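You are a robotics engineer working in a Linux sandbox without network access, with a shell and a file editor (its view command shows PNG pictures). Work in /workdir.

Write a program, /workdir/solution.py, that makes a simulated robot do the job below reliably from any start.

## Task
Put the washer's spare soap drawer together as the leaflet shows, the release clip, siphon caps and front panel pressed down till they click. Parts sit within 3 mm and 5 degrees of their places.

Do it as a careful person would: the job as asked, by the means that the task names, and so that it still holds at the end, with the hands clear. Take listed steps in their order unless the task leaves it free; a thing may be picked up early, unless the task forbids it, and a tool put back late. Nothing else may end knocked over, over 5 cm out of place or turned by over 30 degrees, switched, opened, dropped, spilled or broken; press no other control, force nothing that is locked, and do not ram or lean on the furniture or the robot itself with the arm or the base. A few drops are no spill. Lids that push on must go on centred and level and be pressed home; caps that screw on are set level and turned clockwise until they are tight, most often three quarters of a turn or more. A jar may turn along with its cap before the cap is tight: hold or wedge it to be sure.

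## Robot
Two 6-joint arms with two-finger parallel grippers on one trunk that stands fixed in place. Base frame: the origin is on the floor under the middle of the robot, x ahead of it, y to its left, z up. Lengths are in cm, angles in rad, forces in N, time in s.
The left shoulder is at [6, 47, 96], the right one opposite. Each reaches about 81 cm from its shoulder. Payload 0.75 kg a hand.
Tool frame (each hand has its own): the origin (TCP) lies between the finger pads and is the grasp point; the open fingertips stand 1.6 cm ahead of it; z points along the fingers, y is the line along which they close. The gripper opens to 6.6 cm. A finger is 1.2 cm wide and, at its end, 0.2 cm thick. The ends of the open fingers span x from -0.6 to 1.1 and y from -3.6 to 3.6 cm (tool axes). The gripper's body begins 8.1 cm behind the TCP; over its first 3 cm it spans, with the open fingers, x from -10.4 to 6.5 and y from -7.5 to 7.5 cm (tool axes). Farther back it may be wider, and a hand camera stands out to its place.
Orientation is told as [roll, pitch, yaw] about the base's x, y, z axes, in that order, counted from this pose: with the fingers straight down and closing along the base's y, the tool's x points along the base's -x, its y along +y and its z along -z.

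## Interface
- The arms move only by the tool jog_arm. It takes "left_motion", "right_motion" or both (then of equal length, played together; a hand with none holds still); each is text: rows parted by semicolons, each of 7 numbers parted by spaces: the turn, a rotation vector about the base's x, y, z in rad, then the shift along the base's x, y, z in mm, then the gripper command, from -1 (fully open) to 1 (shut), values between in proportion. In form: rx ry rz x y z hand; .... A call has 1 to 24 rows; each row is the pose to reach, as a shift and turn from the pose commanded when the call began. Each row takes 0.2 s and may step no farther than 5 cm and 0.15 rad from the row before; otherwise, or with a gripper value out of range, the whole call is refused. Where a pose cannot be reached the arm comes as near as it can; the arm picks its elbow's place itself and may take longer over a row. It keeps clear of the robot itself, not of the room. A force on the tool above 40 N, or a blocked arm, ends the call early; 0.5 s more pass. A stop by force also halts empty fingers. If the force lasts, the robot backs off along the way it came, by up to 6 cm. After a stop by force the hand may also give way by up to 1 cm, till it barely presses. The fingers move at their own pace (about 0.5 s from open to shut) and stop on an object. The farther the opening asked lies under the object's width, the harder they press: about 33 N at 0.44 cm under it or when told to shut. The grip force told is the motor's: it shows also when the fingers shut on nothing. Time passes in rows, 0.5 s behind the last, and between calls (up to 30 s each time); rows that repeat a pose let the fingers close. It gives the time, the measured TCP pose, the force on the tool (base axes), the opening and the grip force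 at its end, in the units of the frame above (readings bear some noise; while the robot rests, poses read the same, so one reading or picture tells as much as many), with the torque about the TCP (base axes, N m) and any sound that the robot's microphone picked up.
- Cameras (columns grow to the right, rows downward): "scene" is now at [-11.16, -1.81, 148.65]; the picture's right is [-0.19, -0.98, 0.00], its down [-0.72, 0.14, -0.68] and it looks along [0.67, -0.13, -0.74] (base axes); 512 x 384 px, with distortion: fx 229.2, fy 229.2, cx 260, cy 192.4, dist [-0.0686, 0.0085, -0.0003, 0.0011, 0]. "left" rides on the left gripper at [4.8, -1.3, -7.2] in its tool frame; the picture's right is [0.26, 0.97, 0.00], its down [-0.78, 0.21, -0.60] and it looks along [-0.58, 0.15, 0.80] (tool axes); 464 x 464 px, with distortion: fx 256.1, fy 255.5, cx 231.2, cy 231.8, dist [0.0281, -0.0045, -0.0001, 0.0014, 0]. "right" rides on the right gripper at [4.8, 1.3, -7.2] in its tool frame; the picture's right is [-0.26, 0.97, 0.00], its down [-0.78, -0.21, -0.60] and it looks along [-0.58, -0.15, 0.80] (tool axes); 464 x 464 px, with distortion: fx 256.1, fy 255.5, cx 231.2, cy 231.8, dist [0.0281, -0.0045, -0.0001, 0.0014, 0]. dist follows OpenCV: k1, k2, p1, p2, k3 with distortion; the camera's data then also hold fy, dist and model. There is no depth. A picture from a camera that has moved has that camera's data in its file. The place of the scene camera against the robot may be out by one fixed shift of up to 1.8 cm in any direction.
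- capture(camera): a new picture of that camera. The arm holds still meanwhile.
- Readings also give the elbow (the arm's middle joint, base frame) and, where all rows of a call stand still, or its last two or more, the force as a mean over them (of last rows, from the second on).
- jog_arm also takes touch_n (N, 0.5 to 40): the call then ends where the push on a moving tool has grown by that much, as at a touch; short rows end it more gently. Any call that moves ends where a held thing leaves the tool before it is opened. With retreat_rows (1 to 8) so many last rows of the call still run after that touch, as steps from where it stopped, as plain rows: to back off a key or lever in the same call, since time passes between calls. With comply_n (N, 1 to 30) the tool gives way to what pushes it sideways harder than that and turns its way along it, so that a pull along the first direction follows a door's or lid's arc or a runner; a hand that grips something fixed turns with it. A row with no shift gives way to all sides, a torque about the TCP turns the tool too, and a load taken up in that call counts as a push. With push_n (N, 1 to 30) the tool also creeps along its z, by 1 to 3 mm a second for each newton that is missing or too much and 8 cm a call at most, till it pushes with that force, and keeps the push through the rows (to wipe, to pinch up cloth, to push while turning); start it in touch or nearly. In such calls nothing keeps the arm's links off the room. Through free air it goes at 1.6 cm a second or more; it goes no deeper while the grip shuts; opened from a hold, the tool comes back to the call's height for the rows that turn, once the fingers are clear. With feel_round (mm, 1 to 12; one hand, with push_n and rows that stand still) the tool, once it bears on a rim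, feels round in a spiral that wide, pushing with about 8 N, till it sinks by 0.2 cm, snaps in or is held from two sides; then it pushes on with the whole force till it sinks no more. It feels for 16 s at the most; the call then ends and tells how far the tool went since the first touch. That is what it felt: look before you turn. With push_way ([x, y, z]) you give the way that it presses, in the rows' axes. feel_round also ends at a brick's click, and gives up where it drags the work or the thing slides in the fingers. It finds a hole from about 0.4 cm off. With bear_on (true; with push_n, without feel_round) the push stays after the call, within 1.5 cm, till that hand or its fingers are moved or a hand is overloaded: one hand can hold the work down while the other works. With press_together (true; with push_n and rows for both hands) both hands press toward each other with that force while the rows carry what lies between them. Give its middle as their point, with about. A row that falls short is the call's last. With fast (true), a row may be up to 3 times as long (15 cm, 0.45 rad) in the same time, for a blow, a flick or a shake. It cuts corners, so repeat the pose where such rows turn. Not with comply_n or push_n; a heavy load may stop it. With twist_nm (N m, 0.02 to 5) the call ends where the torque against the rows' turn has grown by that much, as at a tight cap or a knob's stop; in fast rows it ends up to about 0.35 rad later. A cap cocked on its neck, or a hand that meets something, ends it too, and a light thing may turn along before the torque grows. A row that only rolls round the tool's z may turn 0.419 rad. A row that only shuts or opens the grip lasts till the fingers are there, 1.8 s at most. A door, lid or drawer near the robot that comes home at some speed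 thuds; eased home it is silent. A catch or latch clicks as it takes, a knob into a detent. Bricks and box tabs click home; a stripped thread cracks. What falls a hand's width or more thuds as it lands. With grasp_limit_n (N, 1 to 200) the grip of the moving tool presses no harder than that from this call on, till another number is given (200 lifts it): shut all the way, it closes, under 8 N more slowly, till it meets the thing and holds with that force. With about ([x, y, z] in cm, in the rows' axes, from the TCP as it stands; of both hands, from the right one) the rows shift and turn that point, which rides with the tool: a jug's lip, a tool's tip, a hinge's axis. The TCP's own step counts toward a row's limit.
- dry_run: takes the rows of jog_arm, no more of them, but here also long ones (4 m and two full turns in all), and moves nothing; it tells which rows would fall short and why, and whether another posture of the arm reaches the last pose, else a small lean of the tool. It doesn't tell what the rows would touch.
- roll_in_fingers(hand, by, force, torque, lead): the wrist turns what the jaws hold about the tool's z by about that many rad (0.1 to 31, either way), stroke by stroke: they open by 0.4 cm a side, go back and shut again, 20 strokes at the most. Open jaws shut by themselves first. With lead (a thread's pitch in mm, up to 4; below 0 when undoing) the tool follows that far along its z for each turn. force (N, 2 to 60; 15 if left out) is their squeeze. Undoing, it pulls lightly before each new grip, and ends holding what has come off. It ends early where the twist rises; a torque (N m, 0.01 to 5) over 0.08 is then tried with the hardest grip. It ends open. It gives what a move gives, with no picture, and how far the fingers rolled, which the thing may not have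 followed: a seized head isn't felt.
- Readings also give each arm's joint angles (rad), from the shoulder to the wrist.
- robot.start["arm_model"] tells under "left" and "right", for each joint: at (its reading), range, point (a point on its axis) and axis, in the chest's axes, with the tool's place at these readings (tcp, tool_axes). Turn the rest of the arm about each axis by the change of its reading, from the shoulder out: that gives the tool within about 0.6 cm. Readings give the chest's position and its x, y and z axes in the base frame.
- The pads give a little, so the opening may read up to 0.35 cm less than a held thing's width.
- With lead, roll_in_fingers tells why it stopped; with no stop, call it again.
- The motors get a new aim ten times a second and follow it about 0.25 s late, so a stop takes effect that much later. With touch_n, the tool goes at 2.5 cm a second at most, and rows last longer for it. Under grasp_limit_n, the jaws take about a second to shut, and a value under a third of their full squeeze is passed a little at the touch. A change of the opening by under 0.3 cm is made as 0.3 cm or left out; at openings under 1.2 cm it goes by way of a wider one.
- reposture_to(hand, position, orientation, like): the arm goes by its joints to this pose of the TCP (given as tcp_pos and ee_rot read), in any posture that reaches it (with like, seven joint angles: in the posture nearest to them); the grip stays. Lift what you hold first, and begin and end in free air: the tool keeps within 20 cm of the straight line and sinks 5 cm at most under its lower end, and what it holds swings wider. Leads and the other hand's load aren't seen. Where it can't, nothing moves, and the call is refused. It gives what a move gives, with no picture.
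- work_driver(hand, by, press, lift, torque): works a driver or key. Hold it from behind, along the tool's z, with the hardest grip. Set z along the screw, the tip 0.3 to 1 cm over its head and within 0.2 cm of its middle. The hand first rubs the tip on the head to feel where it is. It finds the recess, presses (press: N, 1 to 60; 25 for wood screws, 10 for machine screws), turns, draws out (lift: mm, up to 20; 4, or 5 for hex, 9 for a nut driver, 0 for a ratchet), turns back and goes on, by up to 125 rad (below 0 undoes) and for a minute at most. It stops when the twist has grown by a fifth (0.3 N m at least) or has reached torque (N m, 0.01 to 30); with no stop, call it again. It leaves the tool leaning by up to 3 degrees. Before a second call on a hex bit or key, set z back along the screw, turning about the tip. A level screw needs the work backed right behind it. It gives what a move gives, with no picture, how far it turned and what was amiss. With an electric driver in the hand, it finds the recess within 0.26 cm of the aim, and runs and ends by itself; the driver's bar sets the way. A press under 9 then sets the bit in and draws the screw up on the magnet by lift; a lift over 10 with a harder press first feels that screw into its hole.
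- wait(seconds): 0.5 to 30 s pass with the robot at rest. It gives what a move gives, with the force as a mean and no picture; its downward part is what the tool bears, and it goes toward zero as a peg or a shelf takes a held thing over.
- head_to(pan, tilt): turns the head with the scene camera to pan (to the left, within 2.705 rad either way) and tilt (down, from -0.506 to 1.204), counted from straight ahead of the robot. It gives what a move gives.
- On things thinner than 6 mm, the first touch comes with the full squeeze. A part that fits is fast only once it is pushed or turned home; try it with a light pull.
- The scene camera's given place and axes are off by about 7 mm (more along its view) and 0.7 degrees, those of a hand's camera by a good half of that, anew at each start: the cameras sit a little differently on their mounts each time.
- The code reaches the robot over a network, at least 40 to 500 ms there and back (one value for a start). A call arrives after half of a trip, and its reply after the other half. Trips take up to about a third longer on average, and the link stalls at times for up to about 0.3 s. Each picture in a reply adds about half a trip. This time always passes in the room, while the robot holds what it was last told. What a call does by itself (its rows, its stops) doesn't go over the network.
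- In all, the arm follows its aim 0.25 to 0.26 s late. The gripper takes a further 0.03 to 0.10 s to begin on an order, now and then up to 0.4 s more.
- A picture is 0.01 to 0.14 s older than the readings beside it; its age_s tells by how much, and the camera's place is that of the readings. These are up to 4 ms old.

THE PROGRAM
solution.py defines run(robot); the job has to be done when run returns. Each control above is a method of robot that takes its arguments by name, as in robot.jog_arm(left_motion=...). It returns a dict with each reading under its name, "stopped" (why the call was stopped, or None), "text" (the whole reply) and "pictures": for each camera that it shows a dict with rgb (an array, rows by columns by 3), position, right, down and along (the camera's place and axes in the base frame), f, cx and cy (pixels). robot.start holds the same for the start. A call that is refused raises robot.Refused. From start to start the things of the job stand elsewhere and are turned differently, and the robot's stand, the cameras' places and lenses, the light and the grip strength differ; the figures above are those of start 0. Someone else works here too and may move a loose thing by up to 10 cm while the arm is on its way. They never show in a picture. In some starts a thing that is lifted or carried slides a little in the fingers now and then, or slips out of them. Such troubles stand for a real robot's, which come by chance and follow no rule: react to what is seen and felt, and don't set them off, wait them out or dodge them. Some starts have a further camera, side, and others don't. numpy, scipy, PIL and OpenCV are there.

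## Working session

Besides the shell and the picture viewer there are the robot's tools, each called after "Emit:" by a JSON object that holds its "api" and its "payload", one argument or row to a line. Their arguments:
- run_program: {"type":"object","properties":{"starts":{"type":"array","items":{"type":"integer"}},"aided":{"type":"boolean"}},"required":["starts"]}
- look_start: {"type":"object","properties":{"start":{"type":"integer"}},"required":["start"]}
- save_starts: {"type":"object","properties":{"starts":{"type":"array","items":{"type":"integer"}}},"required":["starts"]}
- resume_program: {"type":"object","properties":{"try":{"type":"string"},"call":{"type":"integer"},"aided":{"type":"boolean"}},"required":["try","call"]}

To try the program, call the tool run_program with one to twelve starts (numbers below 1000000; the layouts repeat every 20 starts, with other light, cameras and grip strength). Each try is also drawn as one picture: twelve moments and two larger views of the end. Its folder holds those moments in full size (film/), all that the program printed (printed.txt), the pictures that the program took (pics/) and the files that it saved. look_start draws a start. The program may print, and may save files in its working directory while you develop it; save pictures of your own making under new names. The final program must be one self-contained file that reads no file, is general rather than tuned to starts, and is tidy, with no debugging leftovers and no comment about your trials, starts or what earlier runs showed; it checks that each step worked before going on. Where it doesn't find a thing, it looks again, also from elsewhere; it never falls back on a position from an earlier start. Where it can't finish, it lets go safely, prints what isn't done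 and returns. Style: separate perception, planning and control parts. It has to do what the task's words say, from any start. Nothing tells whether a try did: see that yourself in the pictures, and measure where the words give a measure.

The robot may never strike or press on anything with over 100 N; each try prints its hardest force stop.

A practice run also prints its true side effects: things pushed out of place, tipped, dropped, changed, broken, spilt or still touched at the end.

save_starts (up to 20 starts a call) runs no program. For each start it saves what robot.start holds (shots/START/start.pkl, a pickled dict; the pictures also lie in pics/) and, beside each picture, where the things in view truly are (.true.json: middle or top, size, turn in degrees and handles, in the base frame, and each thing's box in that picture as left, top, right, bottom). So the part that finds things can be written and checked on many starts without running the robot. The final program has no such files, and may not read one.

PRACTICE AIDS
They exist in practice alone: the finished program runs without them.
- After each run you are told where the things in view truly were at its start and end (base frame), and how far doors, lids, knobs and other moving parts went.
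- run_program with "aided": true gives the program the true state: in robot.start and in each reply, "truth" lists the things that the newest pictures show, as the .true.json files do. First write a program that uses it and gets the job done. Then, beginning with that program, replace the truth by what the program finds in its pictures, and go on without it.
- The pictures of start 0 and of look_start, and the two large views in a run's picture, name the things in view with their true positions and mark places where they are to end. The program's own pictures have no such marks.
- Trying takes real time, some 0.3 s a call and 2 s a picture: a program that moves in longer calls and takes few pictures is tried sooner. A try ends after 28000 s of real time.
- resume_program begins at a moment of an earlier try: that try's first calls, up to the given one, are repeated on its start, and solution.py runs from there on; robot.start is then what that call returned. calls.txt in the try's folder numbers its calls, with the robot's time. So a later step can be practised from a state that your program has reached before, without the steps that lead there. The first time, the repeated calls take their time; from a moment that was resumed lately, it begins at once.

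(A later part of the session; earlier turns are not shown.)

```bash
cd /workdir && cat src/d_view.py src/e_hand.py src/f_arm.py
```

```text
# ======================================================================================
# Perception: pictures, and fitting shapes to their edges
# ======================================================================================

class View:
    """One picture. `pose` is the best knowledge of the camera's place in the base frame."""

    def __init__(self, picture):
        self.rgb = picture["rgb"].astype(np.float32)
        self.height, self.width = self.rgb.shape[:2]
        self.focal = np.array([picture["f"], picture.get("fy", picture["f"])])
        self.centre = np.array([picture["cx"], picture["cy"]])
        self.lens = np.array(picture.get("dist", np.zeros(5)), float)
        axes = np.array([picture["right"], picture["down"], picture["along"]]).T
        self.pose = frame(picture["position"], Rotation.from_matrix(axes).as_matrix())
        self.blocked = np.zeros((self.height, self.width), bool)
        smooth = cv2.GaussianBlur(self.rgb, (0, 0), 0.6)
        level = cv2.GaussianBlur(self.rgb.mean(axis=2), (0, 0), 8)[..., None]
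        self.slopes = [cv2.Scharr(smooth, -1, *order) / 32 / (0.35 * np.sqrt(level + 10))
                       for order in ((1, 0), (0, 1))]

    def pixels(self, points):
        """Pixels of points that are given in the camera's frame."""
        flat = np.clip(points[:, :2] / np.maximum(points[:, 2:], 0.1), -1.8, 1.8)
        k1, k2, p1, p2, k3 = self.lens
        x, y = flat.T
        r2 = x * x + y * y
        skew = np.c_[2 * p1 * x * y + p2 * (r2 + 2 * x * x), p1 * (r2 + 2 * y * y) + 2 * p2 * x * y]
        return (flat * (1 + r2 * (k1 + r2 * (k2 + r2 * k3)))[:, None] + skew) * self.focal + self.centre

    def rays(self, pixels):
        """Directions, in the camera's frame, in which pixels look."""
        matrix = np.array([[self.focal[0], 0, self.centre[0]], [0, self.focal[1], self.centre[1]], [0, 0, 1]])
        flat = cv2.undistortPoints(np.array(pixels, float).reshape(-1, 1, 2), matrix, self.lens)[:, 0]
        return np.c_[flat, np.ones(len(flat))]

    def shows(self, pixels, margin=3):
        inside = np.all((pixels > margin) & (pixels < np.array([self.width, self.height]) - 1 - margin), axis=1)
        cells = np.round(pixels * inside[:, None]).astype(int)
        return inside & ~self.blocked[cells[:, 1], cells[:, 0]]

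    def sample(self, image, pixels, mode=cv2.INTER_LINEAR):
        return cv2.remap(image, pixels.astype(np.float32), None, mode, borderMode=cv2.BORDER_REPLICATE)

    def edge_peaks(self, pixels, normals, signs, reach, keep=4):
        """The strongest edges across each pixel, as offsets and as weights from 0 to 1.
        Where a sign is given, only edges that get paler that way count."""
        steps = np.arange(-reach - 1, reach + 2)
        along = np.c_[-normals[:, 1], normals[:, 0]]
        grid = pixels[:, None] + steps[:, None] * normals[:, None]
        gx, gy = (sum(self.sample(slope, grid + side * along[:, None], cv2.INTER_CUBIC) for side in (-1.3, 0, 1.3)) / 3
                  for slope in self.slopes)
        across = gx * normals[:, :1, None] + gy * normals[:, 1:, None]
        askew = np.linalg.norm(gx * along[:, :1, None] + gy * along[:, 1:, None], axis=2)
        signed = across @ (1.0, 0.35, 0.35) * signs[:, None]
        strength = np.where(signs[:, None] == 0, np.linalg.norm(across, axis=2), signed)
        before, here, after = strength[:, :-2], strength[:, 1:-1], strength[:, 2:]
        offsets = steps[1:-1] + 0.5 * (before - after) / np.minimum(before + after - 2 * here, -1e-6)
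        clean = np.where((here > before) & (here >= after), np.maximum(here - askew[:, 1:-1], 0), 0)
        best = np.argsort(-clean, axis=1)[:, :keep]
        clean = np.take_along_axis(clean, best, 1)
        return np.where(clean > 0, np.take_along_axis(offsets, best, 1), 0), clean ** 2 / (clean ** 2 + 1.5 ** 2)


def seen_edges(view, shape, pose, others=()):
    """The edge points of a shape that a view shows: their places in the base frame, their
    pixels, normals in the picture, signs, and each pixel's move along its normal per cm."""
    to_camera = inverse(view.pose) @ pose
    eye = inverse(to_camera)[:3, 3]
    points, tangents, pale = shape.edges(eye)
    near = carry(to_camera, points)
    pixels = view.pixels(near)
    keep = np.flatnonzero((near[:, 2] > 1) & view.shows(pixels))
    keep = keep[~shape.hides(points[keep], eye)]
    for other, other_pose in others:
        to_other = inverse(other_pose) @ pose
        keep = keep[~other.hides(carry(to_other, points[keep]), carry(to_other, eye), slack=-0.08)]
    near, pixels = near[keep], pixels[keep]
    moves = np.stack([view.pixels(near + 0.01 * axis) - pixels for axis in np.eye(3)], axis=2) / 0.01
    along = np.einsum("nij,nj->ni", moves, tangents[keep] @ to_camera[:3, :3].T)
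    normals = unit(np.c_[-along[:, 1], along[:, 0]])
    rates = np.einsum("ni,nij->nj", normals, moves) @ view.pose[:3, :3].T
    signs = np.sign(np.einsum("nj,nj->n", rates, pale[keep] @ pose[:3, :3].T))
    return carry(pose, points[keep]), pixels, normals, signs, rates


class Fit:
    """A fitted pose, the share of its edge points that lie on an edge, and how many do."""

    def __init__(self, pose, share=0.0, count=0.0):
        self.pose, self.share, self.count = pose, share, count


def fit_shape(views, shape, start, leeway, about=None, others=(), reaches=(8, 4, 2, 2)):
    """Moves a shape from its start pose onto the edges in the views. leeway: how far it is
    expected to turn about and shift along the axes of the frame `about` (its own, if none)."""
    about = start if about is None else about
    prior = np.diag(1 / np.square(leeway))
    change, result = np.zeros(6), Fit(start)
    for reach in reaches:
        rows, offsets, weights = [], [], []
        for view in views:
            points, pixels, normals, signs, rates = seen_edges(view, shape, result.pose, others)
            if len(points):
                local = rates @ about[:3, :3]
                rows.append(np.c_[np.cross(carry(inverse(about), points) - change[3:], local), local])
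                for pile, new in zip((offsets, weights), view.edge_peaks(pixels, normals, signs, reach)):
                    pile.append(new)
        if sum(map(len, rows)) < 8:
            return Fit(start)
        rows, offsets, weights = map(np.concatenate, (rows, offsets, weights))
        step = np.zeros(6)
        for width in np.geomspace(0.6 * reach, max(0.6, 0.2 * reach), 8):
            match = weights * np.exp(-0.5 * ((offsets - (rows @ step)[:, None]) / width) ** 2)
            match /= (match.sum(axis=1, keepdims=True) + 0.25) * (2 * width) ** 2
            step = np.linalg.solve(rows.T * match.sum(axis=1) @ rows + prior,
                                   rows.T @ (match * offsets).sum(axis=1) - prior @ change)
        change = np.r_[turn_of(turn(step[:3]) @ turn(change[:3])), change[3:] + step[3:]]
        on_edge = (weights * np.exp(-0.5 * ((offsets - (rows @ step)[:, None]) / 0.8) ** 2)).max(axis=1)
        result = Fit(about @ turn(change[:3], change[3:]) @ inverse(about) @ start, on_edge.mean(), on_edge.sum())
    return result


# ======================================================================================
# Perception: the fingers in the hand's own picture
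# ======================================================================================

WIDEST = 6.6
# Straight edges of the finger on the tool's +y side, y counted from its tip's inner edge.
FINGER_EDGES = np.array([
    [(-0.221, 0.01, 1.748), (0.790, 0.01, 1.748)], [(-0.221, 0.01, 1.748), (-2.601, 0.649, -5)],
    [(0.790, 0.01, 1.748), (1.669, 0.533, -3)], [(0.753, 0.252, 1.748), (1.740, 2.209, -3)],
    [(0.163, 0.18, -0.055), (-1.579, 0.649, -5)], [(0.163, 0.18, -0.055), (0.753, 0.46, -3)]])
# Cross-sections of that finger: z, then its spans in x and in y.
FINGER_SECTIONS = np.array([(1.75, -0.22, 0.79, 0.0, 0.26), (-3.0, -1.9, 1.75, 0.45, 2.25),
                            (-4.2, -2.4, 2.3, 0.55, 2.9), (-6.0, -3.0, 3.3, 0.7, 3.6)])


def finger_corners(opening, side):
    """Corners of a finger's cross-sections in the tool frame."""
    return np.array([[(x, side * (y + opening / 2), z) for x in (x0, x1) for y in (y0, y1)]
                     for z, x0, x1, y0, y1 in FINGER_SECTIONS])


def finger_mask(view, mount, opening):
    mask = np.zeros((view.height, view.width), np.uint8)
    for side in (-1, 1):
        corners = finger_corners(opening, side)
        for near, far in zip(corners, corners[1:]):
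            points = np.concatenate([near + share * (far - near) for share in np.linspace(0, 1, 6)])
            outline = cv2.convexHull(np.round(view.pixels(carry(inverse(mount), points))).astype(np.int32))
            cv2.fillConvexPoly(mask, outline, 1)
    return cv2.dilate(mask, cv2.getStructuringElement(cv2.MORPH_ELLIPSE, (9, 9))) > 0


def find_mount(views, nominal):
    """The camera's true pose in the tool frame, from where the open fingers appear."""
    fingers = Shape(lines=[(edge + WIDEST / 2 * Y) * (1, side, 1) for side in (-1, 1) for edge in FINGER_EDGES],
                    step=0.1)
    views = [copy.copy(view) for view in views]
    for view in views:
        view.pose, view.blocked = nominal, np.zeros_like(view.blocked)
    leeway = [0.005] * 3 + [0.3] * 3
    sideways = (-0.8, -0.4, 0, 0.4, 0.8)
    tries = [fit_shape(views[:1], fingers, frame(nominal[:3, :3] @ off), leeway, nominal, reaches=(10, 6, 3, 2))
             for off in itertools.product(sideways, sideways, (-0.7, 0, 0.7))]
    best = max(tries, key=lambda fit: fit.count)
    best = fit_shape(views, fingers, best.pose, leeway, nominal, reaches=(3, 2, 2))
    return Fit(inverse(best.pose) @ nominal, best.share, best.count)




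# ======================================================================================
# The arms' kinematics. Angles: waist, shoulder, elbow, forearm roll, wrist pitch, wrist roll
# ======================================================================================

SIDES = ("left", "right")
SHOULDER = {"left": np.array([6.0, 47, 96]), "right": np.array([6.0, -47, 96])}
UPPER_ARM, FOREARM, HAND = np.array([5.955, 0, 30]), 30.0, 19.97
JOINT_AXES = np.array([Z, Y, Y, Z, Y, Z])
JOINT_STEPS = np.array([0 * Z, 0 * Z, UPPER_ARM, FOREARM * Z, 0 * Z, 0 * Z])
FINGERS_DOWN = np.diag([-1.0, 1, -1])


def joint_frames(side, angles):
    """The frame of each joint, and last that of the tool."""
    frames = [frame(SHOULDER[side])]
    for axis, step, angle in zip(JOINT_AXES, JOINT_STEPS, angles):
        frames.append(frames[-1] @ turn(axis * angle, step))
    return np.array(frames[1:] + [frames[-1] @ frame(HAND * Z)])


def tool_pose(side, angles):
    return joint_frames(side, angles)[-1]


def jacobian(frames, point):
    """Turn of the tool and shift of a point that rides on it, per radian of each joint."""
    axes = np.einsum("nij,nj->ni", frames[:6, :3, :3], JOINT_AXES)
    return np.c_[axes, np.cross(axes, point - frames[:6, :3, 3])].T


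def joint_angles(side, poses):
    """Angles, elbow up and wrist bent down, for one or many tool poses; NaN out of reach."""
    axes = poses[..., :3, :3]
    x, y, z = np.moveaxis(poses[..., :3, 3] - HAND * axes[..., 2] - SHOULDER[side], -1, 0)
    upper, crook = np.linalg.norm(UPPER_ARM), np.arctan2(UPPER_ARM[0], UPPER_ARM[2])
    cosine = (x * x + y * y + z * z - upper ** 2 - FOREARM ** 2) / (2 * upper * FOREARM)
    bend = np.arccos(np.where(np.abs(cosine) <= 1, cosine, np.nan))
    waist = np.arctan2(y, x)
    lean = np.arctan2(np.hypot(x, y), z) - np.arctan2(FOREARM * np.sin(bend), upper + FOREARM * np.cos(bend))
    out = np.stack([np.cos(waist), np.sin(waist), 0 * x], axis=-1)
    cos, sin = np.cos(lean + bend)[..., None], np.sin(lean + bend)[..., None]
    wrist = np.stack([cos * out - sin * Z, np.cross(Z, out), sin * out + cos * Z], axis=-2) @ axes
    return np.stack([waist, lean - crook, bend + crook, np.arctan2(wrist[..., 1, 2], wrist[..., 0, 2]),
                     np.arccos(np.clip(wrist[..., 2, 2], -1, 1)),
                     np.arctan2(wrist[..., 2, 1], -wrist[..., 2, 0])], axis=-1)


def mirror(side):
    """The signs with which the robot tells these angles."""
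    return np.array([-1, 1, 1, -1, 1, -1] if side == "left" else [1] * 6)


def read_angles(side, reply):
    return np.delete(reply[side + "_joint angles"], 2) * mirror(side)


def read_pose(side, reply):
    axes = Rotation.from_euler("xyz", reply[side + "_ee_rot"]).as_matrix() @ FINGERS_DOWN
    return frame(reply[side + "_tcp_pos"], axes)


GIVEN_MOUNT = {"left": turn((-0.5438, -0.4188, 1.2641), (4.83, -1.28, -7.25)),
               "right": turn((-0.4482, -0.5818, 1.7594), (4.83, 1.28, -7.25))}


class ArmModel:
    """Where a hand truly is at given joint readings. Its errors are: the six joints' zeros,
    the turn and shift of the arm's foot, and the turn and shift of the hand on its wrist."""

    SPREAD = np.array([0.04] * 6 + [0.007] * 3 + [0.5] * 3 + [0.004] * 3 + [0.1] * 3)

    def __init__(self, side, mount, errors=np.zeros(18)):
        self.side, self.mount, self.errors = side, mount, errors
        self.zeros = errors[:6]
        self.foot = turn(errors[6:9], errors[9:12] + SHOULDER[side]) @ frame(-SHOULDER[side])
        self.wrist = turn(errors[12:15], errors[15:])

    def frames(self, angles):
        return self.foot @ joint_frames(self.side, angles + self.zeros)

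    def tool(self, angles):
        return self.frames(angles)[-1] @ self.wrist

    def camera(self, angles):
        return self.tool(angles) @ self.mount

    def angles(self, poses):
        return joint_angles(self.side, inverse(self.foot) @ poses @ inverse(self.wrist)) - self.zeros


def calibrate(models, sightings, table):
    """Fits the arms' errors, the table's height and the body's places on it to sightings:
    (side, joint angles, the body's pose in the camera's frame, a label for its place).
    Returns the arms' models, the table's height and the body's pose for each label."""
    places = {label: models[side].camera(angles) @ seen for side, angles, seen, label in sightings}
    start = np.concatenate([models[side].errors for side in SIDES] + [[table]] +
                           [(*pose[:2, 3], heading(pose[:3, 0])) for pose in places.values()])
    expected = np.r_[np.zeros(36), start[36:]]
    spread = np.r_[ArmModel.SPREAD, ArmModel.SPREAD, 3, np.full(3 * len(places), 10)]

    def unpack(values):
        arms = {side: ArmModel(side, models[side].mount, errors) for side, errors in zip(SIDES, values[:36].reshape(2, -1))}
        poses = [turn(Z * yaw, (x, y, values[36])) for x, y, yaw in values[37:].reshape(-1, 3)]
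        return arms, values[36], dict(zip(places, poses))

    def misfit(values):
        arms, _, poses = unpack(values)
        errors = [inverse(poses[label]) @ arms[side].camera(angles) @ seen for side, angles, seen, label in sightings]
        return np.ravel([np.r_[cv2.Rodrigues(error[:3, :3])[0][:, 0] / 0.0025, error[:3, 3] / 0.04] for error in errors])

    values, prior = start, np.diag(spread ** -2.0)
    for _ in range(3):
        now = misfit(values)
        slopes = np.array([(misfit(values + 1e-4 * nudge) - now) / 1e-4 for nudge in np.eye(len(values))]).T
        weights = np.ones(len(now))
        for _ in range(6):
            step = np.linalg.solve(slopes.T * weights @ slopes + prior, prior @ (expected - values) - slopes.T @ (weights * now))
            weights = np.repeat(1 / (1 + np.mean((now + slopes @ step).reshape(-1, 6) ** 2, axis=1) / 4), 6)
        values = values + step
    return unpack(values)
```

```bash
cd /workdir && cat src/g_find.py src/h_eyes.py
```

```text
# ======================================================================================
# Perception: searching for the body
# ======================================================================================

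AREA = np.array([(16.0, 72.0), (-46.0, 56.0)])      # the part of the table that is searched


def area_grid(cell, height):
    x, y = np.meshgrid(*(np.arange(low, high, cell) + cell / 2 for low, high in AREA), indexing="ij")
    return np.dstack([x, y, np.full_like(x, height)])


def from_above(view, image, grid, mode=cv2.INTER_LINEAR):
    """An image of the view laid out on a grid of points, and which of them the view shows."""
    near = carry(inverse(view.pose), grid.reshape(-1, 3))
    pixels = view.pixels(near)
    shown = view.shows(pixels) & (near[:, 2] > 1)
    return view.sample(image, pixels.reshape(*grid.shape[:2], 2), mode), shown.reshape(grid.shape[:2])


def edge_directions(view, height, cell):
    """The edges in a level plane, as vectors at twice the angle of their normals."""
    fine = area_grid(cell / 4, height)
    picture, shown = from_above(view, np.log(cv2.GaussianBlur(view.rgb.mean(axis=2), (0, 0), 0.7) + 12), fine)
    slope = (cv2.Scharr(picture, -1, 0, 1) + 1j * cv2.Scharr(picture, -1, 1, 0)) / 32
    field = slope ** 2 / (np.abs(slope) ** 2 + 0.04 ** 2) * shown
    field = cv2.GaussianBlur(np.dstack([field.real, field.imag]).astype(np.float32), (0, 0), 2.5)
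    return field[2::4, 2::4]


def peaks(scores, apart, count):
    """Indices of the highest scores that lie more than `apart` cells from each other."""
    scores, found = scores.copy(), []
    for _ in range(count):
        found.append(np.unravel_index(np.argmax(scores), scores.shape))
        scores[tuple(slice(max(0, at - apart), at + apart + 1) for at in found[-1])] = -np.inf
    return found


def body_guesses(view, table, count=5):
    """Poses at which the tops of the body's walls would lie on edges of the picture."""
    cell, half, yaws = 0.4, 36, np.radians(range(0, 360, 4))
    points, tangents = BODY.shape.points, BODY.shape.tangents
    scores = 0
    for height in (3.58, 4.8):
        field = edge_directions(view, table + height, cell)
        tops = np.abs(points[:, 2] - height) < 0.03
        layers = []
        for yaw in yaws:
            cells = np.round(carry(turn(Z * yaw), points[tops])[:, :2] / cell).astype(int) + half
            angles = 2 * (heading(tangents[tops].T) + yaw + QUARTER)
            pattern = np.zeros((2 * half + 1, 2 * half + 1, 2), np.float32)
            np.add.at(pattern, tuple(cells.T), np.c_[np.cos(angles), np.sin(angles)])
            layers.append(sum(cv2.filter2D(field[..., k], -1, pattern[..., k], borderType=cv2.BORDER_CONSTANT) for k in (0, 1)))
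        scores = scores + np.array(layers)
    grid = area_grid(cell, table)
    return [turn(Z * yaws[yaw], grid[row, column]) for yaw, row, column in peaks(scores, 3, count)]


def sight_body(view, guesses, others=()):
    """The best fit of the body, free in all six ways, from any of the guesses."""
    leeway = [0.06] * 3 + [1.5] * 3
    fits = [fit_shape([view], BODY.shape, guess, leeway, others=others, reaches=(12, 8, 4, 2)) for guess in guesses]
    best = max(fits, key=lambda fit: fit.count * fit.share)
    return fit_shape([view], BODY.shape, best.pose, leeway, others=others, reaches=(4, 2, 2))


# ======================================================================================
# Perception: searching for the parts, by colour first and then by edges
# ======================================================================================

COLOURS = ("table", "pale", "orange", "red", "blue", "green", "yellow")
HUES = unit(np.array([(0.5, -0.55), (0.85, 0), (-0.4, 0.55), (-0.6, -0.6), (0.15, -0.9)]))
PALE = np.array([-0.04, 0.02])
VOXEL, LAYERS, BORDER = 0.4, 22, 30


def chroma(view):
    """Each pixel's red and blue against its green, whatever the brightness."""
    logs = np.log(cv2.GaussianBlur(view.rgb, (0, 0), 1) + 6)
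    return logs[..., ::2] - logs[..., 1:2]


def outline_mask(view, shape, pose, grow=0):
    near = carry(inverse(view.pose) @ pose, shape.points[::2])
    mask = np.zeros((view.height, view.width), np.uint8)
    if (near[:, 2] > 1).any():
        cv2.fillConvexPoly(mask, cv2.convexHull(np.round(view.pixels(near[near[:, 2] > 1])).astype(np.int32)), 1)
    return cv2.dilate(mask, np.ones((2 * grow + 1,) * 2, np.uint8)) > 0


def measure_palette(views, body):
    """How one camera shows the white of the body, and the bare table round it."""
    white, table = [], []
    surround = Shape([(-16, 16, -16, 16, -0.1, 0)], step=2)
    for view in views:
        on_body, colours = outline_mask(view, BODY.shape, body), chroma(view)
        white.append(colours[on_body & ~view.blocked])
        table.append(colours[outline_mask(view, surround, body) & ~on_body & ~view.blocked])
    return [np.median(np.concatenate(pile), axis=0) for pile in (white, table)]


def classify(view, palette):
    """The number in COLOURS of each pixel; past the last where glare leaves no colour."""
    white, table = palette
    colours = chroma(view) - white
    level = cv2.GaussianBlur(view.rgb.mean(axis=2), (0, 0), 1)
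    towards = table - white - PALE
    unfaded = colours / np.interp(level, (130, 235), (1, 0.3))[..., None]
    bare = (unfaded - PALE) @ towards > towards @ towards / 2
    labels = np.where(np.linalg.norm(colours, axis=2) > 0.38, 2 + np.argmax(colours @ HUES.T, axis=2), ~bare)
    return np.where((level > 238) & ~bare, len(COLOURS), labels).astype(np.uint8)


def colour_volume(views, table, known):
    """For each colour and each voxel above the table, the share of the views in which it has
    that colour. What the known things account for is left out."""
    floor = area_grid(VOXEL, table)
    grid = np.concatenate([floor + layer * VOXEL * Z for layer in range(LAYERS)])
    votes = np.zeros((len(COLOURS) + 1, *grid.shape[:2]), np.float32)
    for view in views:
        labels = view.labels.copy()
        for thing in known:
            own = (view.labels == COLOURS.index(thing.kind.colour)) | (view.labels < 2)
            labels[outline_mask(view, thing.kind.shape, thing.pose, 1) & own] = len(COLOURS)
        labels, shown = from_above(view, labels, grid, cv2.INTER_NEAREST)
        votes += (labels == np.arange(len(votes))[:, None, None]) & shown
    return (votes[:-1] / (votes[:-1].sum(axis=0) + 0.4)).reshape(len(COLOURS), LAYERS, *floor.shape[:2])


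class Ground:
    """The table's top, the foot of the leaflet behind the kit, and the clutter: coloured things
    other than the known ones, which are taken to be no taller than the body."""

    def __init__(self, volume, table, known):
        self.grid, self.tallest = area_grid(VOXEL, table), table + BODY.shape.span[2, 1]
        covered = np.min([footprint_distance(thing.kind.shape, thing.pose, self.grid[..., :2]) for thing in known], axis=0) < 1.2
        bare = ndimage.binary_opening(volume[0, 0] > 0.3, np.ones((4, 4))) | covered
        farthest = np.max(np.where(bare, self.grid[..., 0], 0), axis=0)
        self.leaflet = np.percentile(farthest[np.abs(self.grid[0, :, 1] - known[0].middle[1]) < 15], 20)
        top = np.zeros(bare.shape, np.uint8)
        cv2.fillConvexPoly(top, cv2.convexHull(cv2.findNonZero(bare.astype(np.uint8))), 1)
        self.top = (top > 0) & (self.grid[..., 0] < self.leaflet)
        patches, _ = ndimage.label(ndimage.binary_opening(self.top & ~bare, np.ones((4, 4))))
        vivid = ndimage.binary_opening(volume[2:, 0].sum(axis=0) > 0.5, np.ones((3, 3)))
        self.clutter = ndimage.binary_dilation(np.isin(patches, patches[vivid & (patches > 0)]))
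        self.to_clutter = VOXEL * ndimage.distance_transform_edt(np.pad(~self.clutter, 1))[1:-1, 1:-1]
        self.to_edge = VOXEL * ndimage.distance_transform_edt(np.pad(self.top, 1))[1:-1, 1:-1]

    def _cells(self, points):
        cells = np.round((points[..., :2] - self.grid[0, 0, :2]) / VOXEL).astype(int)
        return tuple(np.moveaxis(np.clip(cells, 0, np.array(self.top.shape) - 1), -1, 0))

    def clearance(self, points):
        return np.hypot(self.to_clutter[self._cells(points)], np.maximum(points[:, 2] - self.tallest, 0)).min()

    def room(self, points):
        cells = self._cells(points)
        return np.minimum(self.to_clutter[cells], self.to_edge[cells])


def colour_guesses(kind, volume, ground, count):
    """Resting poses at which the part is filled with its colour and has others round it."""
    shape, (rows, columns) = kind.shape, ground.top.shape
    own = volume[COLOURS.index(kind.colour)]
    own, others = (np.pad(part, ((0, 0), (BORDER, BORDER), (BORDER, BORDER))) for part in (own, volume.sum(axis=0) - own))
    inside = np.clip(shape.points, shape.span[:, 0] + 0.25, shape.span[:, 1] - 0.25)
    around = box_skin(shape.span + (-0.8, 0.8), 1.0)

    def mean_at(shares, points):
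        cells = np.round(points[points[:, 2] > 0] / VOXEL).astype(int) + (BORDER, BORDER, 0)
        cells = cells[np.linspace(0, len(cells) - 1, 70).astype(int)]
        return sum(shares[min(z, LAYERS - 1), x:x + rows, y:y + columns] for x, y, z in cells) / len(cells)

    found = []
    for rest in kind.rests:
        yaws = np.radians(range(0, 360, 5 if np.ptp(shape.span) > 15 else 12))
        poses = [turn(Z * yaw) @ rest for yaw in (yaws[:1] if kind.stands_round(rest) else yaws)]
        scores = np.array([mean_at(own, carry(pose, inside)) * mean_at(others, carry(pose, around)) for pose in poses])
        scores *= ground.top & ~(ground.clutter & (kind.colour == "pale"))
        found += [(scores[at], shifted(poses[at[0]], ground.grid[at[1:]])) for at in peaks(scores, 4, count)]
    return sorted(found, key=lambda guess: -guess[0])[:count]


def evidence(fit):
    """Edge points that were found, less a fine for those that were not; upright is likelier."""
    return fit.count * (1 - 0.25 / max(fit.share, 0.01) + 0.15 * fit.pose[2, 2])


def fit_on_table(views, kind, pose, others, reaches=(6, 3, 2)):
    about = frame(carry(pose, kind.shape.middle))
    return fit_shape(views, kind.shape, pose, [0.003, 0.003, 0.15, 0.5, 0.5, 0.03], about, others, reaches)


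def best_views(views, kind, pose, others, count):
    """The views that show most of a part."""
    def shown(view):
        points = seen_edges(view, kind.shape, pose, others)[0]
        return len(points) / np.linalg.norm(view.pose[:3, 3] - pose[:3, 3])
    return sorted(views, key=shown)[-count:]


def fit_look_alikes(views, kind, pose, others):
    """The best fit among the poses in which the part takes up about the same room."""
    first = fit_on_table(views, kind, pose, others)
    fits = [fit_on_table(views, kind, alike, others, (3, 2)) for alike in kind.look_alikes(first.pose)]
    return max([first] + fits, key=evidence)


def find_part(kind, views, volume, ground, others):
    """The best fit of a part anywhere on the table, or None."""
    guesses = colour_guesses(kind, volume, ground, 14)
    tries = [(score, fit_on_table(best_views(views, kind, pose, others, 4), kind, pose, others))
             for score, pose in guesses if score > max(0.15, 0.5 * guesses[0][0])]
    if not tries:
        return None
    pose = max(tries, key=lambda entry: entry[0] + 2 * entry[1].share)[1].pose
    fit = fit_look_alikes(best_views(views, kind, pose, others, 6), kind, pose, others)
    return fit if fit.share > 0.38 else None


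# ======================================================================================
# Perception: what stands where, kept up to date from the hands' cameras
# ======================================================================================

class Thing:
    """A part of the kit: its pose (None while it is not found), where it was last seen,
    the views that show it at that pose, and its seat once it is in it."""

    def __init__(self, name, kind):
        self.name, self.kind = name, kind
        self.pose = self.last_seen = self.seat = None
        self.views = []

    @property
    def middle(self):
        return carry(self.pose, self.kind.shape.middle)

    def lose(self):
        if self.pose is not None:
            self.last_seen = self.middle
        self.pose, self.seat, self.views = None, None, []


class Eyes:
    def __init__(self, link, arms, world):
        self.link, self.arms, self.world = link, arms, world
        start = link.robot.start
        self.offsets = {side: start["pictures"][side]["position"] - (read_pose(side, start) @ GIVEN_MOUNT[side])[:3, 3]
                        for side in SIDES}
        self.palettes, self.sightings, self.body_moves = {}, [], 0

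    def look(self, arm):
        view = View(self.link.call("capture", camera=arm.side)["pictures"][arm.side])
        view.side, view.opening = arm.side, arm.opening
        view.angles = joint_angles(arm.side, shifted(view.pose, -self.offsets[arm.side]) @ inverse(GIVEN_MOUNT[arm.side]))
        self.update(view)
        return view

    def update(self, view):
        """Brings a view in line with what is known of its camera."""
        model = self.arms[view.side].model
        view.pose, view.tool = model.camera(view.angles), model.tool(view.angles)
        view.blocked = finger_mask(view, model.mount, view.opening)
        if view.side in self.palettes:
            view.labels = classify(view, self.palettes[view.side])

    def search_body(self, view):
        """Seeks the body anywhere in a view, and notes the sighting for the calibration."""
        body = self.world.body
        guesses = body_guesses(view, self.world.table) + ([] if body.pose is None else [body.pose])
        fit = sight_body(view, guesses)
        if fit.share < 0.6 or fit.count < 250:
            return False
        self.body_moves += body.pose is not None and gap(body.pose, fit.pose)[0] > 4
        self.sightings.append((view.side, view.angles, inverse(view.pose) @ fit.pose, self.body_moves))
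        body.pose = turn(Z * heading(fit.pose[:3, 0]), (*fit.pose[:2, 3], self.world.table))
        return True

    def calibrate(self, views):
        """Learns the cameras' mounts, the arms' errors, the table's height and the colours."""
        for arm in self.arms.values():
            mount = find_mount([view for view in views if view.side == arm.side][:5], GIVEN_MOUNT[arm.side])
            arm.model = ArmModel(arm.side, mount.pose)
        models, self.world.table, places = calibrate(self.models, self.sightings, self.world.table)
        self.world.body.pose = places[self.body_moves]
        for side, arm in self.arms.items():
            arm.model = models[side]
            own = [view for view in views if view.side == side]
            for view in own:
                self.update(view)
            self.palettes[side] = measure_palette(own, self.world.body.pose)
            for view in own:
                self.update(view)

    @property
    def models(self):
        return {side: arm.model for side, arm in self.arms.items()}

    def find_parts(self, views, remap=False):
        """Seeks the missing parts: the coloured ones first, as the pale ones are harder to tell."""
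        world, volume = self.world, None
        missing = [part for part in world.parts if part.pose is None]
        for part in sorted(missing, key=lambda part: (part.kind.colour == "pale", part.kind is CAP)):
            known = [thing for thing in world.things if thing.pose is not None]
            if volume is None or part.kind.colour == "pale":
                volume = colour_volume(views, world.table, known)
                if remap:
                    world.ground = Ground(volume, world.table, known)
            fit = find_part(part.kind, views, volume, world.ground, world.solids())
            if fit:
                part.pose, part.views = fit.pose, best_views(views, part.kind, fit.pose, world.solids(), 4)

    def confirm(self, part, view):
        """Whether a close view shows a loose part about where it was; refines its pose."""
        others = self.world.solids([part])
        fit = fit_on_table([view], part.kind, part.pose, others, (14, 8, 4, 2))
        if fit.share < 0.35 or part.kind.gap(fit.pose, part.pose)[0] > 1.2:
            return False
        if part.kind.gap(fit.pose, part.pose)[0] > 0.3:
            part.views = []
        part.views = part.views[-3:] + [view]
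        part.pose = fit_look_alikes(part.views, part.kind, fit.pose, others).pose
        return True

    def track_body(self, view):
        """Whether a view shows the body about where it was; refines its pose."""
        body = self.world.body
        level = turn(Z * heading(body.pose[:3, 0]), (*body.pose[:2, 3], self.world.table))
        leeway = [0.004, 0.004, 0.04, 0.5, 0.5, 0.08]
        fits = [fit_shape([view], BODY.shape, level, leeway, others=self.world.solids([body]), reaches=reaches)
                for reaches in ((4, 2, 2), (14, 8, 4, 2, 2))]
        fit = max(fits, key=lambda fit: fit.count)
        if fit.share > 0.5 and fit.count > 60:
            self.world.move_body(fit.pose)
            return True
        return False

    def track_held(self, part, view, held, on_table=False):
        """The pose in the tool's frame of a part that was last held at `held`, or None."""
        centre = carry(held, part.kind.shape.middle)
        others = self.world.solids([part])
        if on_table:
            fits = [fit_on_table([view], part.kind, view.tool @ held, others, reaches) for reaches in ((4, 2, 2), (14, 8, 4, 2))]
        else:
            about = view.tool @ frame(PINCH)
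            fits = [fit_shape([view], part.kind.shape, view.tool @ held, leeway, about, others, reaches)
                    for leeway, reaches in (([0.02, 0.02, 0.02, 0.05, 0.04, 0.05], (3, 2, 2)),
                                            ([0.03, 0.2, 0.03, 0.5, 0.06, 0.5], (16, 10, 6, 3, 2)))]
        fit = fits[0] if fits[0].count > 0.85 * fits[1].count else fits[1]
        return inverse(view.tool) @ fit.pose if fit.share > 0.3 else None

    def seating(self, part, seat, views):
        """A part's pose in the frame of its seat, or None if it is not seen there."""
        home = self.world.body.pose @ seat.pose
        leeway = [0.03, 0.03, 0.03, 0.12, 0.12, 0.3]
        fits = [fit_shape(views, part.kind.shape, shifted(home, lift * Z), leeway, others=self.world.solids([part]),
                          reaches=(5, 3, 2)) for lift in np.arange(0, seat.guided + 0.3, 0.35)]
        fit = max(fits, key=evidence)
        return inverse(home) @ fit.pose if fit.share > 0.35 else None
```

```bash
cd /workdir && cat src/i_plan.py
```

```text
# ======================================================================================
# Planning: what stands where, and the room that a hand needs
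# ======================================================================================

PINCH = np.array([0.28, 0, 1.25])      # the point of the tool that is brought onto a pinch
TIP = np.array([0.28, 0, 1.75])        # the end of the shut fingers
PALM = np.concatenate([box_skin(box, 1.5) for box in (
    (-4.5, 4.0, -7.5, 7.5, -15, -8.1), (3.0, 6.5, -3.5, 3.5, -11, -6.8), (-10.4, -4.5, -3.2, 3.2, -14, -8.1))])


@functools.lru_cache(maxsize=None)
def hand_points(opening):
    """Points on the outside of a hand, in the tool frame."""
    points = [PALM]
    for z in (1.75, 1.5, 1.25, 1.0, 0.7, 0.4, 0, -0.5, -1, -1.6, -2.3, -3, -3.8, -4.6, -5.5, -6.4, -7.3):
        x0, x1, y0, y1 = (np.interp(-z, -FINGER_SECTIONS[:, 0], column) for column in FINGER_SECTIONS[:, 1:].T)
        points.append([(x, side * (y + opening / 2), z)
                       for x in np.linspace(x0, x1, 4) for y in (y0, y1) for side in BOTH])
    return np.concatenate(points)


class World:
    def __init__(self):
        self.table = 74.0
        self.body = Thing("drawer body", BODY)
        self.parts = [Thing("siphon cap" if seat.kind is CAP else seat.name, seat.kind) for seat in SEATS]
        self.things = [self.body] + self.parts
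        self.ground = None

    def solids(self, without=()):
        return [(thing.kind.shape, thing.pose) for thing in self.things
                if thing.pose is not None and thing not in without]

    def move_body(self, pose):
        """Takes a new pose of the body, and with it of all that sits in it."""
        for part in self.parts:
            if part.seat:
                part.pose = pose @ inverse(self.body.pose) @ part.pose
        self.body.pose = pose

    def clearance(self, points, without=(), most=2.5):
        """How near points come to the things, to what else stands about and to the leaning
        leaflet. Until the table is mapped, all that is near it counts as taken."""
        leaflet = self.ground.leaflet if self.ground else 64
        least = min(most, np.min(0.9 * (leaflet - points[:, 0]) + 0.33 * (points[:, 2] - self.table)))
        if not self.ground:
            return min(least, self.headroom(points) - 9)
        points = points[points[:, 2] < self.table + 12]
        if len(points):
            least = min(least, self.ground.clearance(points))
            for shape, pose in self.solids(without):
                least = min(least, shape.clearance(carry(inverse(pose), points), max(least, 0)))
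        return least

    def headroom(self, points):
        return points[:, 2].min() - self.table

    def room(self, points, without=()):
        """How much bare table there is round each point (x, y)."""
        distances = [footprint_distance(*solid, points) for solid in self.solids(without)]
        return np.min(distances + [self.ground.room(points)], axis=0)


def excess(value):
    return np.maximum(value, 0)


def strain(angles):
    """How awkward postures are; infinite where they come too near a joint's end."""
    _, shoulder, elbow, forearm, pitch, roll = np.moveaxis(angles, -1, 0)
    most_pitch = 2.05 - 0.5 * np.sqrt(excess(-np.cos(roll)))
    possible = ((-1.0 < shoulder) & (shoulder < 1.14) & (0.45 < elbow) & (elbow < 2.6) & (np.abs(forearm) < 2.5)
                & (0.25 < pitch) & (pitch < most_pitch) & (np.abs(roll) < 2.9))
    cost = (4 * excess(0.95 - elbow) ** 2 + 20 * excess(shoulder - 1.0) ** 2 + 0.15 * forearm ** 2
            + 4 * excess(0.6 - pitch) ** 2 + excess(np.abs(roll) - 2.4) ** 2)
    return np.where(possible, cost, np.inf)


def tilt(poses):
    """How far the fingers lean from straight down."""
    return np.arccos(np.clip(-poses[..., 2, 2], -1, 1))


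def arched_path(world, model, start, goal, points, without=()):
    """Joint angles from start to goal, lifted at the shoulder so that the points that ride
    on the tool pass over everything. None if they cannot."""
    swing = np.abs(goal - start) @ (25, 25, 20, 10, 11, 7)
    line = np.linspace(start, goal, int(swing) + 3)
    up = np.array([0, -1, 0, 0, 0, 0])

    def lift_needed(angles):
        for lift in np.arange(0, 0.6, 0.025):
            there = carry(model.tool(angles + lift * up), points)
            if world.headroom(there) > 1.2 and world.clearance(there, without, 1.9) > 1.8:
                return lift
        return np.inf

    lifts = np.array([lift_needed(angles) for angles in line])
    if np.isinf(lifts).any():
        return None
    lifts = np.minimum(np.maximum.accumulate(lifts), np.maximum.accumulate(lifts[::-1])[::-1])
    places = np.arange(len(lifts))
    lifts = np.max(lifts - 0.015 * excess(np.abs(places[:, None] - places) - 2), axis=1)
    return np.concatenate([[start], line + lifts[:, None] * up, [goal]])


# ======================================================================================
# Planning: where to look from
# ======================================================================================

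def viewpoints(model, target, distance, elevations):
    """Postures, with their strain, in which the hand's camera looks at the target."""
    turns = np.arange(0, 2 * np.pi, np.pi / 8)
    eulers = [(azimuth, QUARTER + elevation, roll) for azimuth in turns for elevation in elevations for roll in turns]
    cameras = np.tile(np.eye(4), (len(eulers), 1, 1))
    cameras[:, :3, :3] = Rotation.from_euler("ZYZ", eulers).as_matrix()
    cameras[:, :3, 3] = target - distance * cameras[:, :3, 2]
    tools = cameras @ inverse(model.mount)
    angles = model.angles(tools)
    cost = strain(angles) + excess(tilt(tools) - 0.9) * 3
    return angles[np.isfinite(cost)], cost[np.isfinite(cost)]


def choose_viewpoint(world, model, target, distance, near, unlike=(), elevations=(0.9, 1.15, 1.4), without=()):
    """A free posture with a clear sight of the target, not far from the posture `near`, and
    looking otherwise than the camera poses `unlike`. None if there is none."""
    angles, cost = viewpoints(model, target, distance, elevations)
    cameras = np.array([model.camera(posture) for posture in angles]).reshape(-1, 4, 4)
    cost = cost + 0.25 * np.abs(angles - near) @ (1, 1, 1, 1, 1, 0.7)
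    for other in unlike:
        cost += 2 * np.exp(-np.sum((cameras[:, :3, 2] - other[:3, 2]) ** 2, axis=1) / 0.25)
        cost += 2 * np.exp(-np.sum((cameras[:, :3, :3] - other[:3, :3]) ** 2, axis=(1, 2)) / 1.5)
    for index in np.argsort(cost):
        hand = carry(model.tool(angles[index]), hand_points(WIDEST))
        sight = np.linspace(target, cameras[index, :3, 3], 30)[3:]
        if world.headroom(hand) > 2 and world.clearance(hand) > 2 and (
                world.ground is None or world.clearance(sight, without) > 0.8):
            return angles[index]
    return None


def least_seen(world, views, near=None):
    """The spot of the table that the views have shown least, of those not far from `near`."""
    ground = world.ground
    spots = ground.grid[::4, ::4]
    wanted = (ground.room(spots) > 1).astype(float)
    reach = 28 if near is None else 8
    near = world.body.middle if near is None else near
    wanted *= np.exp(-0.5 * (np.linalg.norm((spots - near)[..., :2], axis=2) / reach) ** 2)
    for view in views:
        shown = from_above(view, view.labels, spots + 2 * Z, cv2.INTER_NEAREST)[1]
        wanted *= 1 - 0.5 * shown * (np.linalg.norm(spots - view.pose[:3, 3], axis=2) < 34)
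    return spots[peaks(cv2.GaussianBlur(wanted, (0, 0), 2), 0, 1)[0]] + 2 * Z


# ======================================================================================
# Planning: grasps, and chains of them by way of the table
# ======================================================================================

HOVER = 3.5          # how far above a grasp the hand stops to look
REGRASP = 2.0        # the cost of setting a part down and taking it anew


class Grasp:
    """The tool's pose in a part's frame, with the opening for letting go."""

    def __init__(self, pose, width, cost):
        self.pose, self.width, self.cost = pose, width, cost
        self.loose = round(max(width + 0.7, 1.3), 2)


@functools.lru_cache(maxsize=None)
def grasps_of(kind):
    grasps = []
    for point, axis, width, cost in kind.pinches:
        for side, angle in itertools.product(BOTH[:1] if len(kind.twins) > 1 else BOTH, np.radians(range(0, 360, 10))):
            along = turn(axis * angle)[:3, :3] @ (X if axis[2] else -Z)
            axes = np.array([np.cross(side * axis, along), side * axis, along]).T
            grasp = Grasp(frame(point - axes @ PINCH, axes), width, cost)
            if kind.shape.clearance(carry(grasp.pose, hand_points(grasp.loose)), 1) > 0.08:
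                grasps.append(grasp)
    return grasps


class Hold:
    """One hand holding a part that stands at a pose: how wide it may open there, how far
    above that pose it must let go, and the cost of it all."""

    def __init__(self, side, grasp, pose, twin, cost):
        self.side, self.grasp, self.pose, self.twin, self.cost = side, grasp, pose, twin, cost
        self.tool = pose @ twin @ grasp.pose
        self.opening, self.drop = grasp.loose, 0.0


def check_on_table(world, model, thing, hold):
    """Completes a hold on a part that stands free, with the cost of what is in its way."""
    if not np.isfinite(strain(model.angles(shifted(hold.tool, HOVER * Z)))):
        return np.inf
    best = np.inf
    for play in (2.4, 1.5, 1.0):
        opening = round(min(WIDEST, max(1.3, hold.grasp.width + play)), 2)
        hand = carry(hold.tool, hand_points(opening))
        own = thing.kind.shape.clearance(carry(hold.grasp.pose, hand_points(opening)), 1)
        gaps = [world.clearance(hand + lift * Z, [thing], 1.5) for lift in (0, 1.5)]
        if min(gaps) > 0.3 and own > 0.25 and world.headroom(hand) > 0.2 and world.headroom(hand[:len(PALM)]) > 0.8:
            cost = (1.5 - min(gaps)) ** 2 + 0.4 * (2.4 - play) ** 2
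            if cost < best:
                best, hold.opening = cost, opening
        if best < 0.3:
            break
    return best


def check_at_seat(world, model, thing, hold, seat):
    """Completes a hold on a part in its seat, with the cost of letting go early."""
    if not np.isfinite(strain(model.angles(shifted(hold.tool, (seat.guided + 2.5) * Z)))):
        return np.inf
    hand = carry(hold.tool, hand_points(hold.grasp.loose))
    for hold.drop in np.arange(0, max(0.1, min(seat.guided - 1.5, 2.0)), 0.25):
        if min(world.clearance(hand + (hold.drop + lift) * Z, [thing], 1) for lift in (0, 0.6, 1.5)) > 0.15:
            palm = world.clearance(hand[:len(PALM)] + hold.drop * Z, [thing], 1.5)
            if palm > 0.6 and world.headroom(hand) + hold.drop > 0.8:
                return 0.7 * hold.drop + (1.5 - palm) + (1.0 if hold.drop and seat.kind.clicks else 0)
    return np.inf


def parking_places(world, thing, rests, keep_out=None):
    """Poses on bare table at which a part may be set down, and their costs."""
    spots = np.array(list(itertools.product(np.arange(24, 62, 2.5), np.arange(-35, 40, 2.5))))
    poses, costs = [], []
    for rest in rests:
        round_foot = thing.kind.stands_round(rest)
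        for yaw in np.radians(range(0, 1 if round_foot else 360, 15)):
            laid = turn(Z * yaw) @ rest
            foot = spots[:, None] + carry(laid, box_skin(thing.kind.shape.span, 3.0))[:, :2]
            room = world.room(foot, [thing]).min(axis=1)
            if keep_out is not None:
                room = np.minimum(room, keep_out(foot).min(axis=1))
            cost = 0.08 * excess(5 - room) ** 2 + 0.012 * np.linalg.norm(spots - thing.middle[:2], axis=1)
            left = room > 1.5
            for _ in range(30 if round_foot else 10):
                if left.any():
                    best = np.flatnonzero(left)[np.argmin(cost[left])]
                    left &= np.linalg.norm(spots - spots[best], axis=1) > (3 if round_foot else 6)
                    poses.append(shifted(laid, (*spots[best], world.table)))
                    costs.append(cost[best])
    return poses, costs


class Transfer:
    """Finds the cheapest chain of holds that takes a part to a seat or, without one, to bare
    table outside keep_out. Holds are checked against the things only when a chain uses them."""

    def __init__(self, world, models, thing, seat=None, keep_out=None, shunned=()):
        self.world, self.models, self.thing, self.seat = world, models, thing, seat
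        kind = thing.kind
        self.grasps = grasps_of(kind)
        lying = [rest for rest in kind.rests[1:] if rest[2, 2] > thing.pose[2, 2] - 0.3]
        parks, costs = parking_places(world, thing, kind.rests[:1] + lying, keep_out)
        self.poses = [thing.pose] + ([world.body.pose @ seat.pose] if seat else []) + parks
        self.place_cost = np.r_[np.zeros(len(self.poses) - len(parks)), costs]
        self.goals = [1] if seat else list(range(1, len(self.poses)))
        self._list_holds(shunned)
        self.checked = {}

    def _list_holds(self, shunned):
        twins = self.thing.kind.twins
        offsets = twins[:, None] @ np.array([grasp.pose for grasp in self.grasps])
        own_cost = np.array([grasp.cost for grasp in self.grasps])
        table = []
        for node, pose in enumerate(self.poses):
            tools = pose @ offsets
            slant = np.abs(tools[..., 2, 1])
            twin, grasp = np.nonzero((tilt(tools) < 1.15) & (slant < max(0.12, slant.min() + 0.15) if node == 0 else
                                                             (tilt(tools) < 1.15) & (slant < 0.12)))
            tools = tools[twin, grasp]
            at_seat = node == 1 and self.seat is not None
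            cost = (2.2 if at_seat else 0.8) * tilt(tools) ** 2 + own_cost[grasp] * (1 if at_seat else 0.4)
            for number, side in enumerate(SIDES):
                total = cost + strain(self.models[side].angles(tools)) * (1.5 if at_seat else 1)
                total += [2.0 * shunned.count((side, self.grasps[index])) for index in grasp] if node == 0 else 0
                table.append(np.c_[0 * twin + node, 0 * twin + number, twin, grasp, total][np.isfinite(total)])
        table = np.concatenate(table)
        self.node, self.side, self.twin, self.grasp = table[:, :4].T.astype(int)
        self.cost, self.carrier = table[:, 4], self.side * len(self.grasps) + self.grasp

    def _check(self, entry):
        node, side = self.node[entry], SIDES[self.side[entry]]
        hold = Hold(side, self.grasps[self.grasp[entry]], self.poses[node], self.thing.kind.twins[self.twin[entry]], 0)
        if node == 1 and self.seat:
            self.cost[entry] += check_at_seat(self.world, self.models[side], self.thing, hold, self.seat)
        else:
            self.cost[entry] += check_on_table(self.world, self.models[side], self.thing, hold)
        hold.cost = self.cost[entry]
        self.checked[entry] = hold

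    def _cheapest(self):
        """The entries of the cheapest chain as far as is known, and its cost."""
        to_go = np.full(len(self.poses), np.inf)
        to_go[self.goals] = self.place_cost[self.goals]
        layers = []
        for _ in range(4):
            placing = self.cost + to_go[self.node]
            carrying = np.full(2 * len(self.grasps), np.inf)
            np.minimum.at(carrying, self.carrier, placing)
            taking = self.cost + carrying[self.carrier]
            layers.append((placing, taking))
            to_go = np.full(len(self.poses), np.inf)
            np.minimum.at(to_go, self.node, taking + REGRASP + self.place_cost[self.node])
            to_go[:2] = np.inf
        totals = [np.min(taking[self.node == 0], initial=np.inf) for _, taking in layers]
        chain, node = [], 0
        for placing, taking in layers[np.argmin(totals)::-1] if np.isfinite(min(totals)) else []:
            chain.append(np.argmin(np.where(self.node == node, taking, np.inf)))
            chain.append(np.argmin(np.where(self.carrier == self.carrier[chain[-1]], placing, np.inf)))
            node = self.node[chain[-1]]
        return chain, min(totals)

    def plan(self):
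        """The holds, by turns for taking and for placing, and their whole cost."""
        for _ in range(600):
            chain, cost = self._cheapest()
            unchecked = [entry for entry in chain if entry not in self.checked]
            if not unchecked:
                return [self.checked[entry] for entry in chain], cost
            for entry in unchecked:
                self._check(entry)
        return [], np.inf
```

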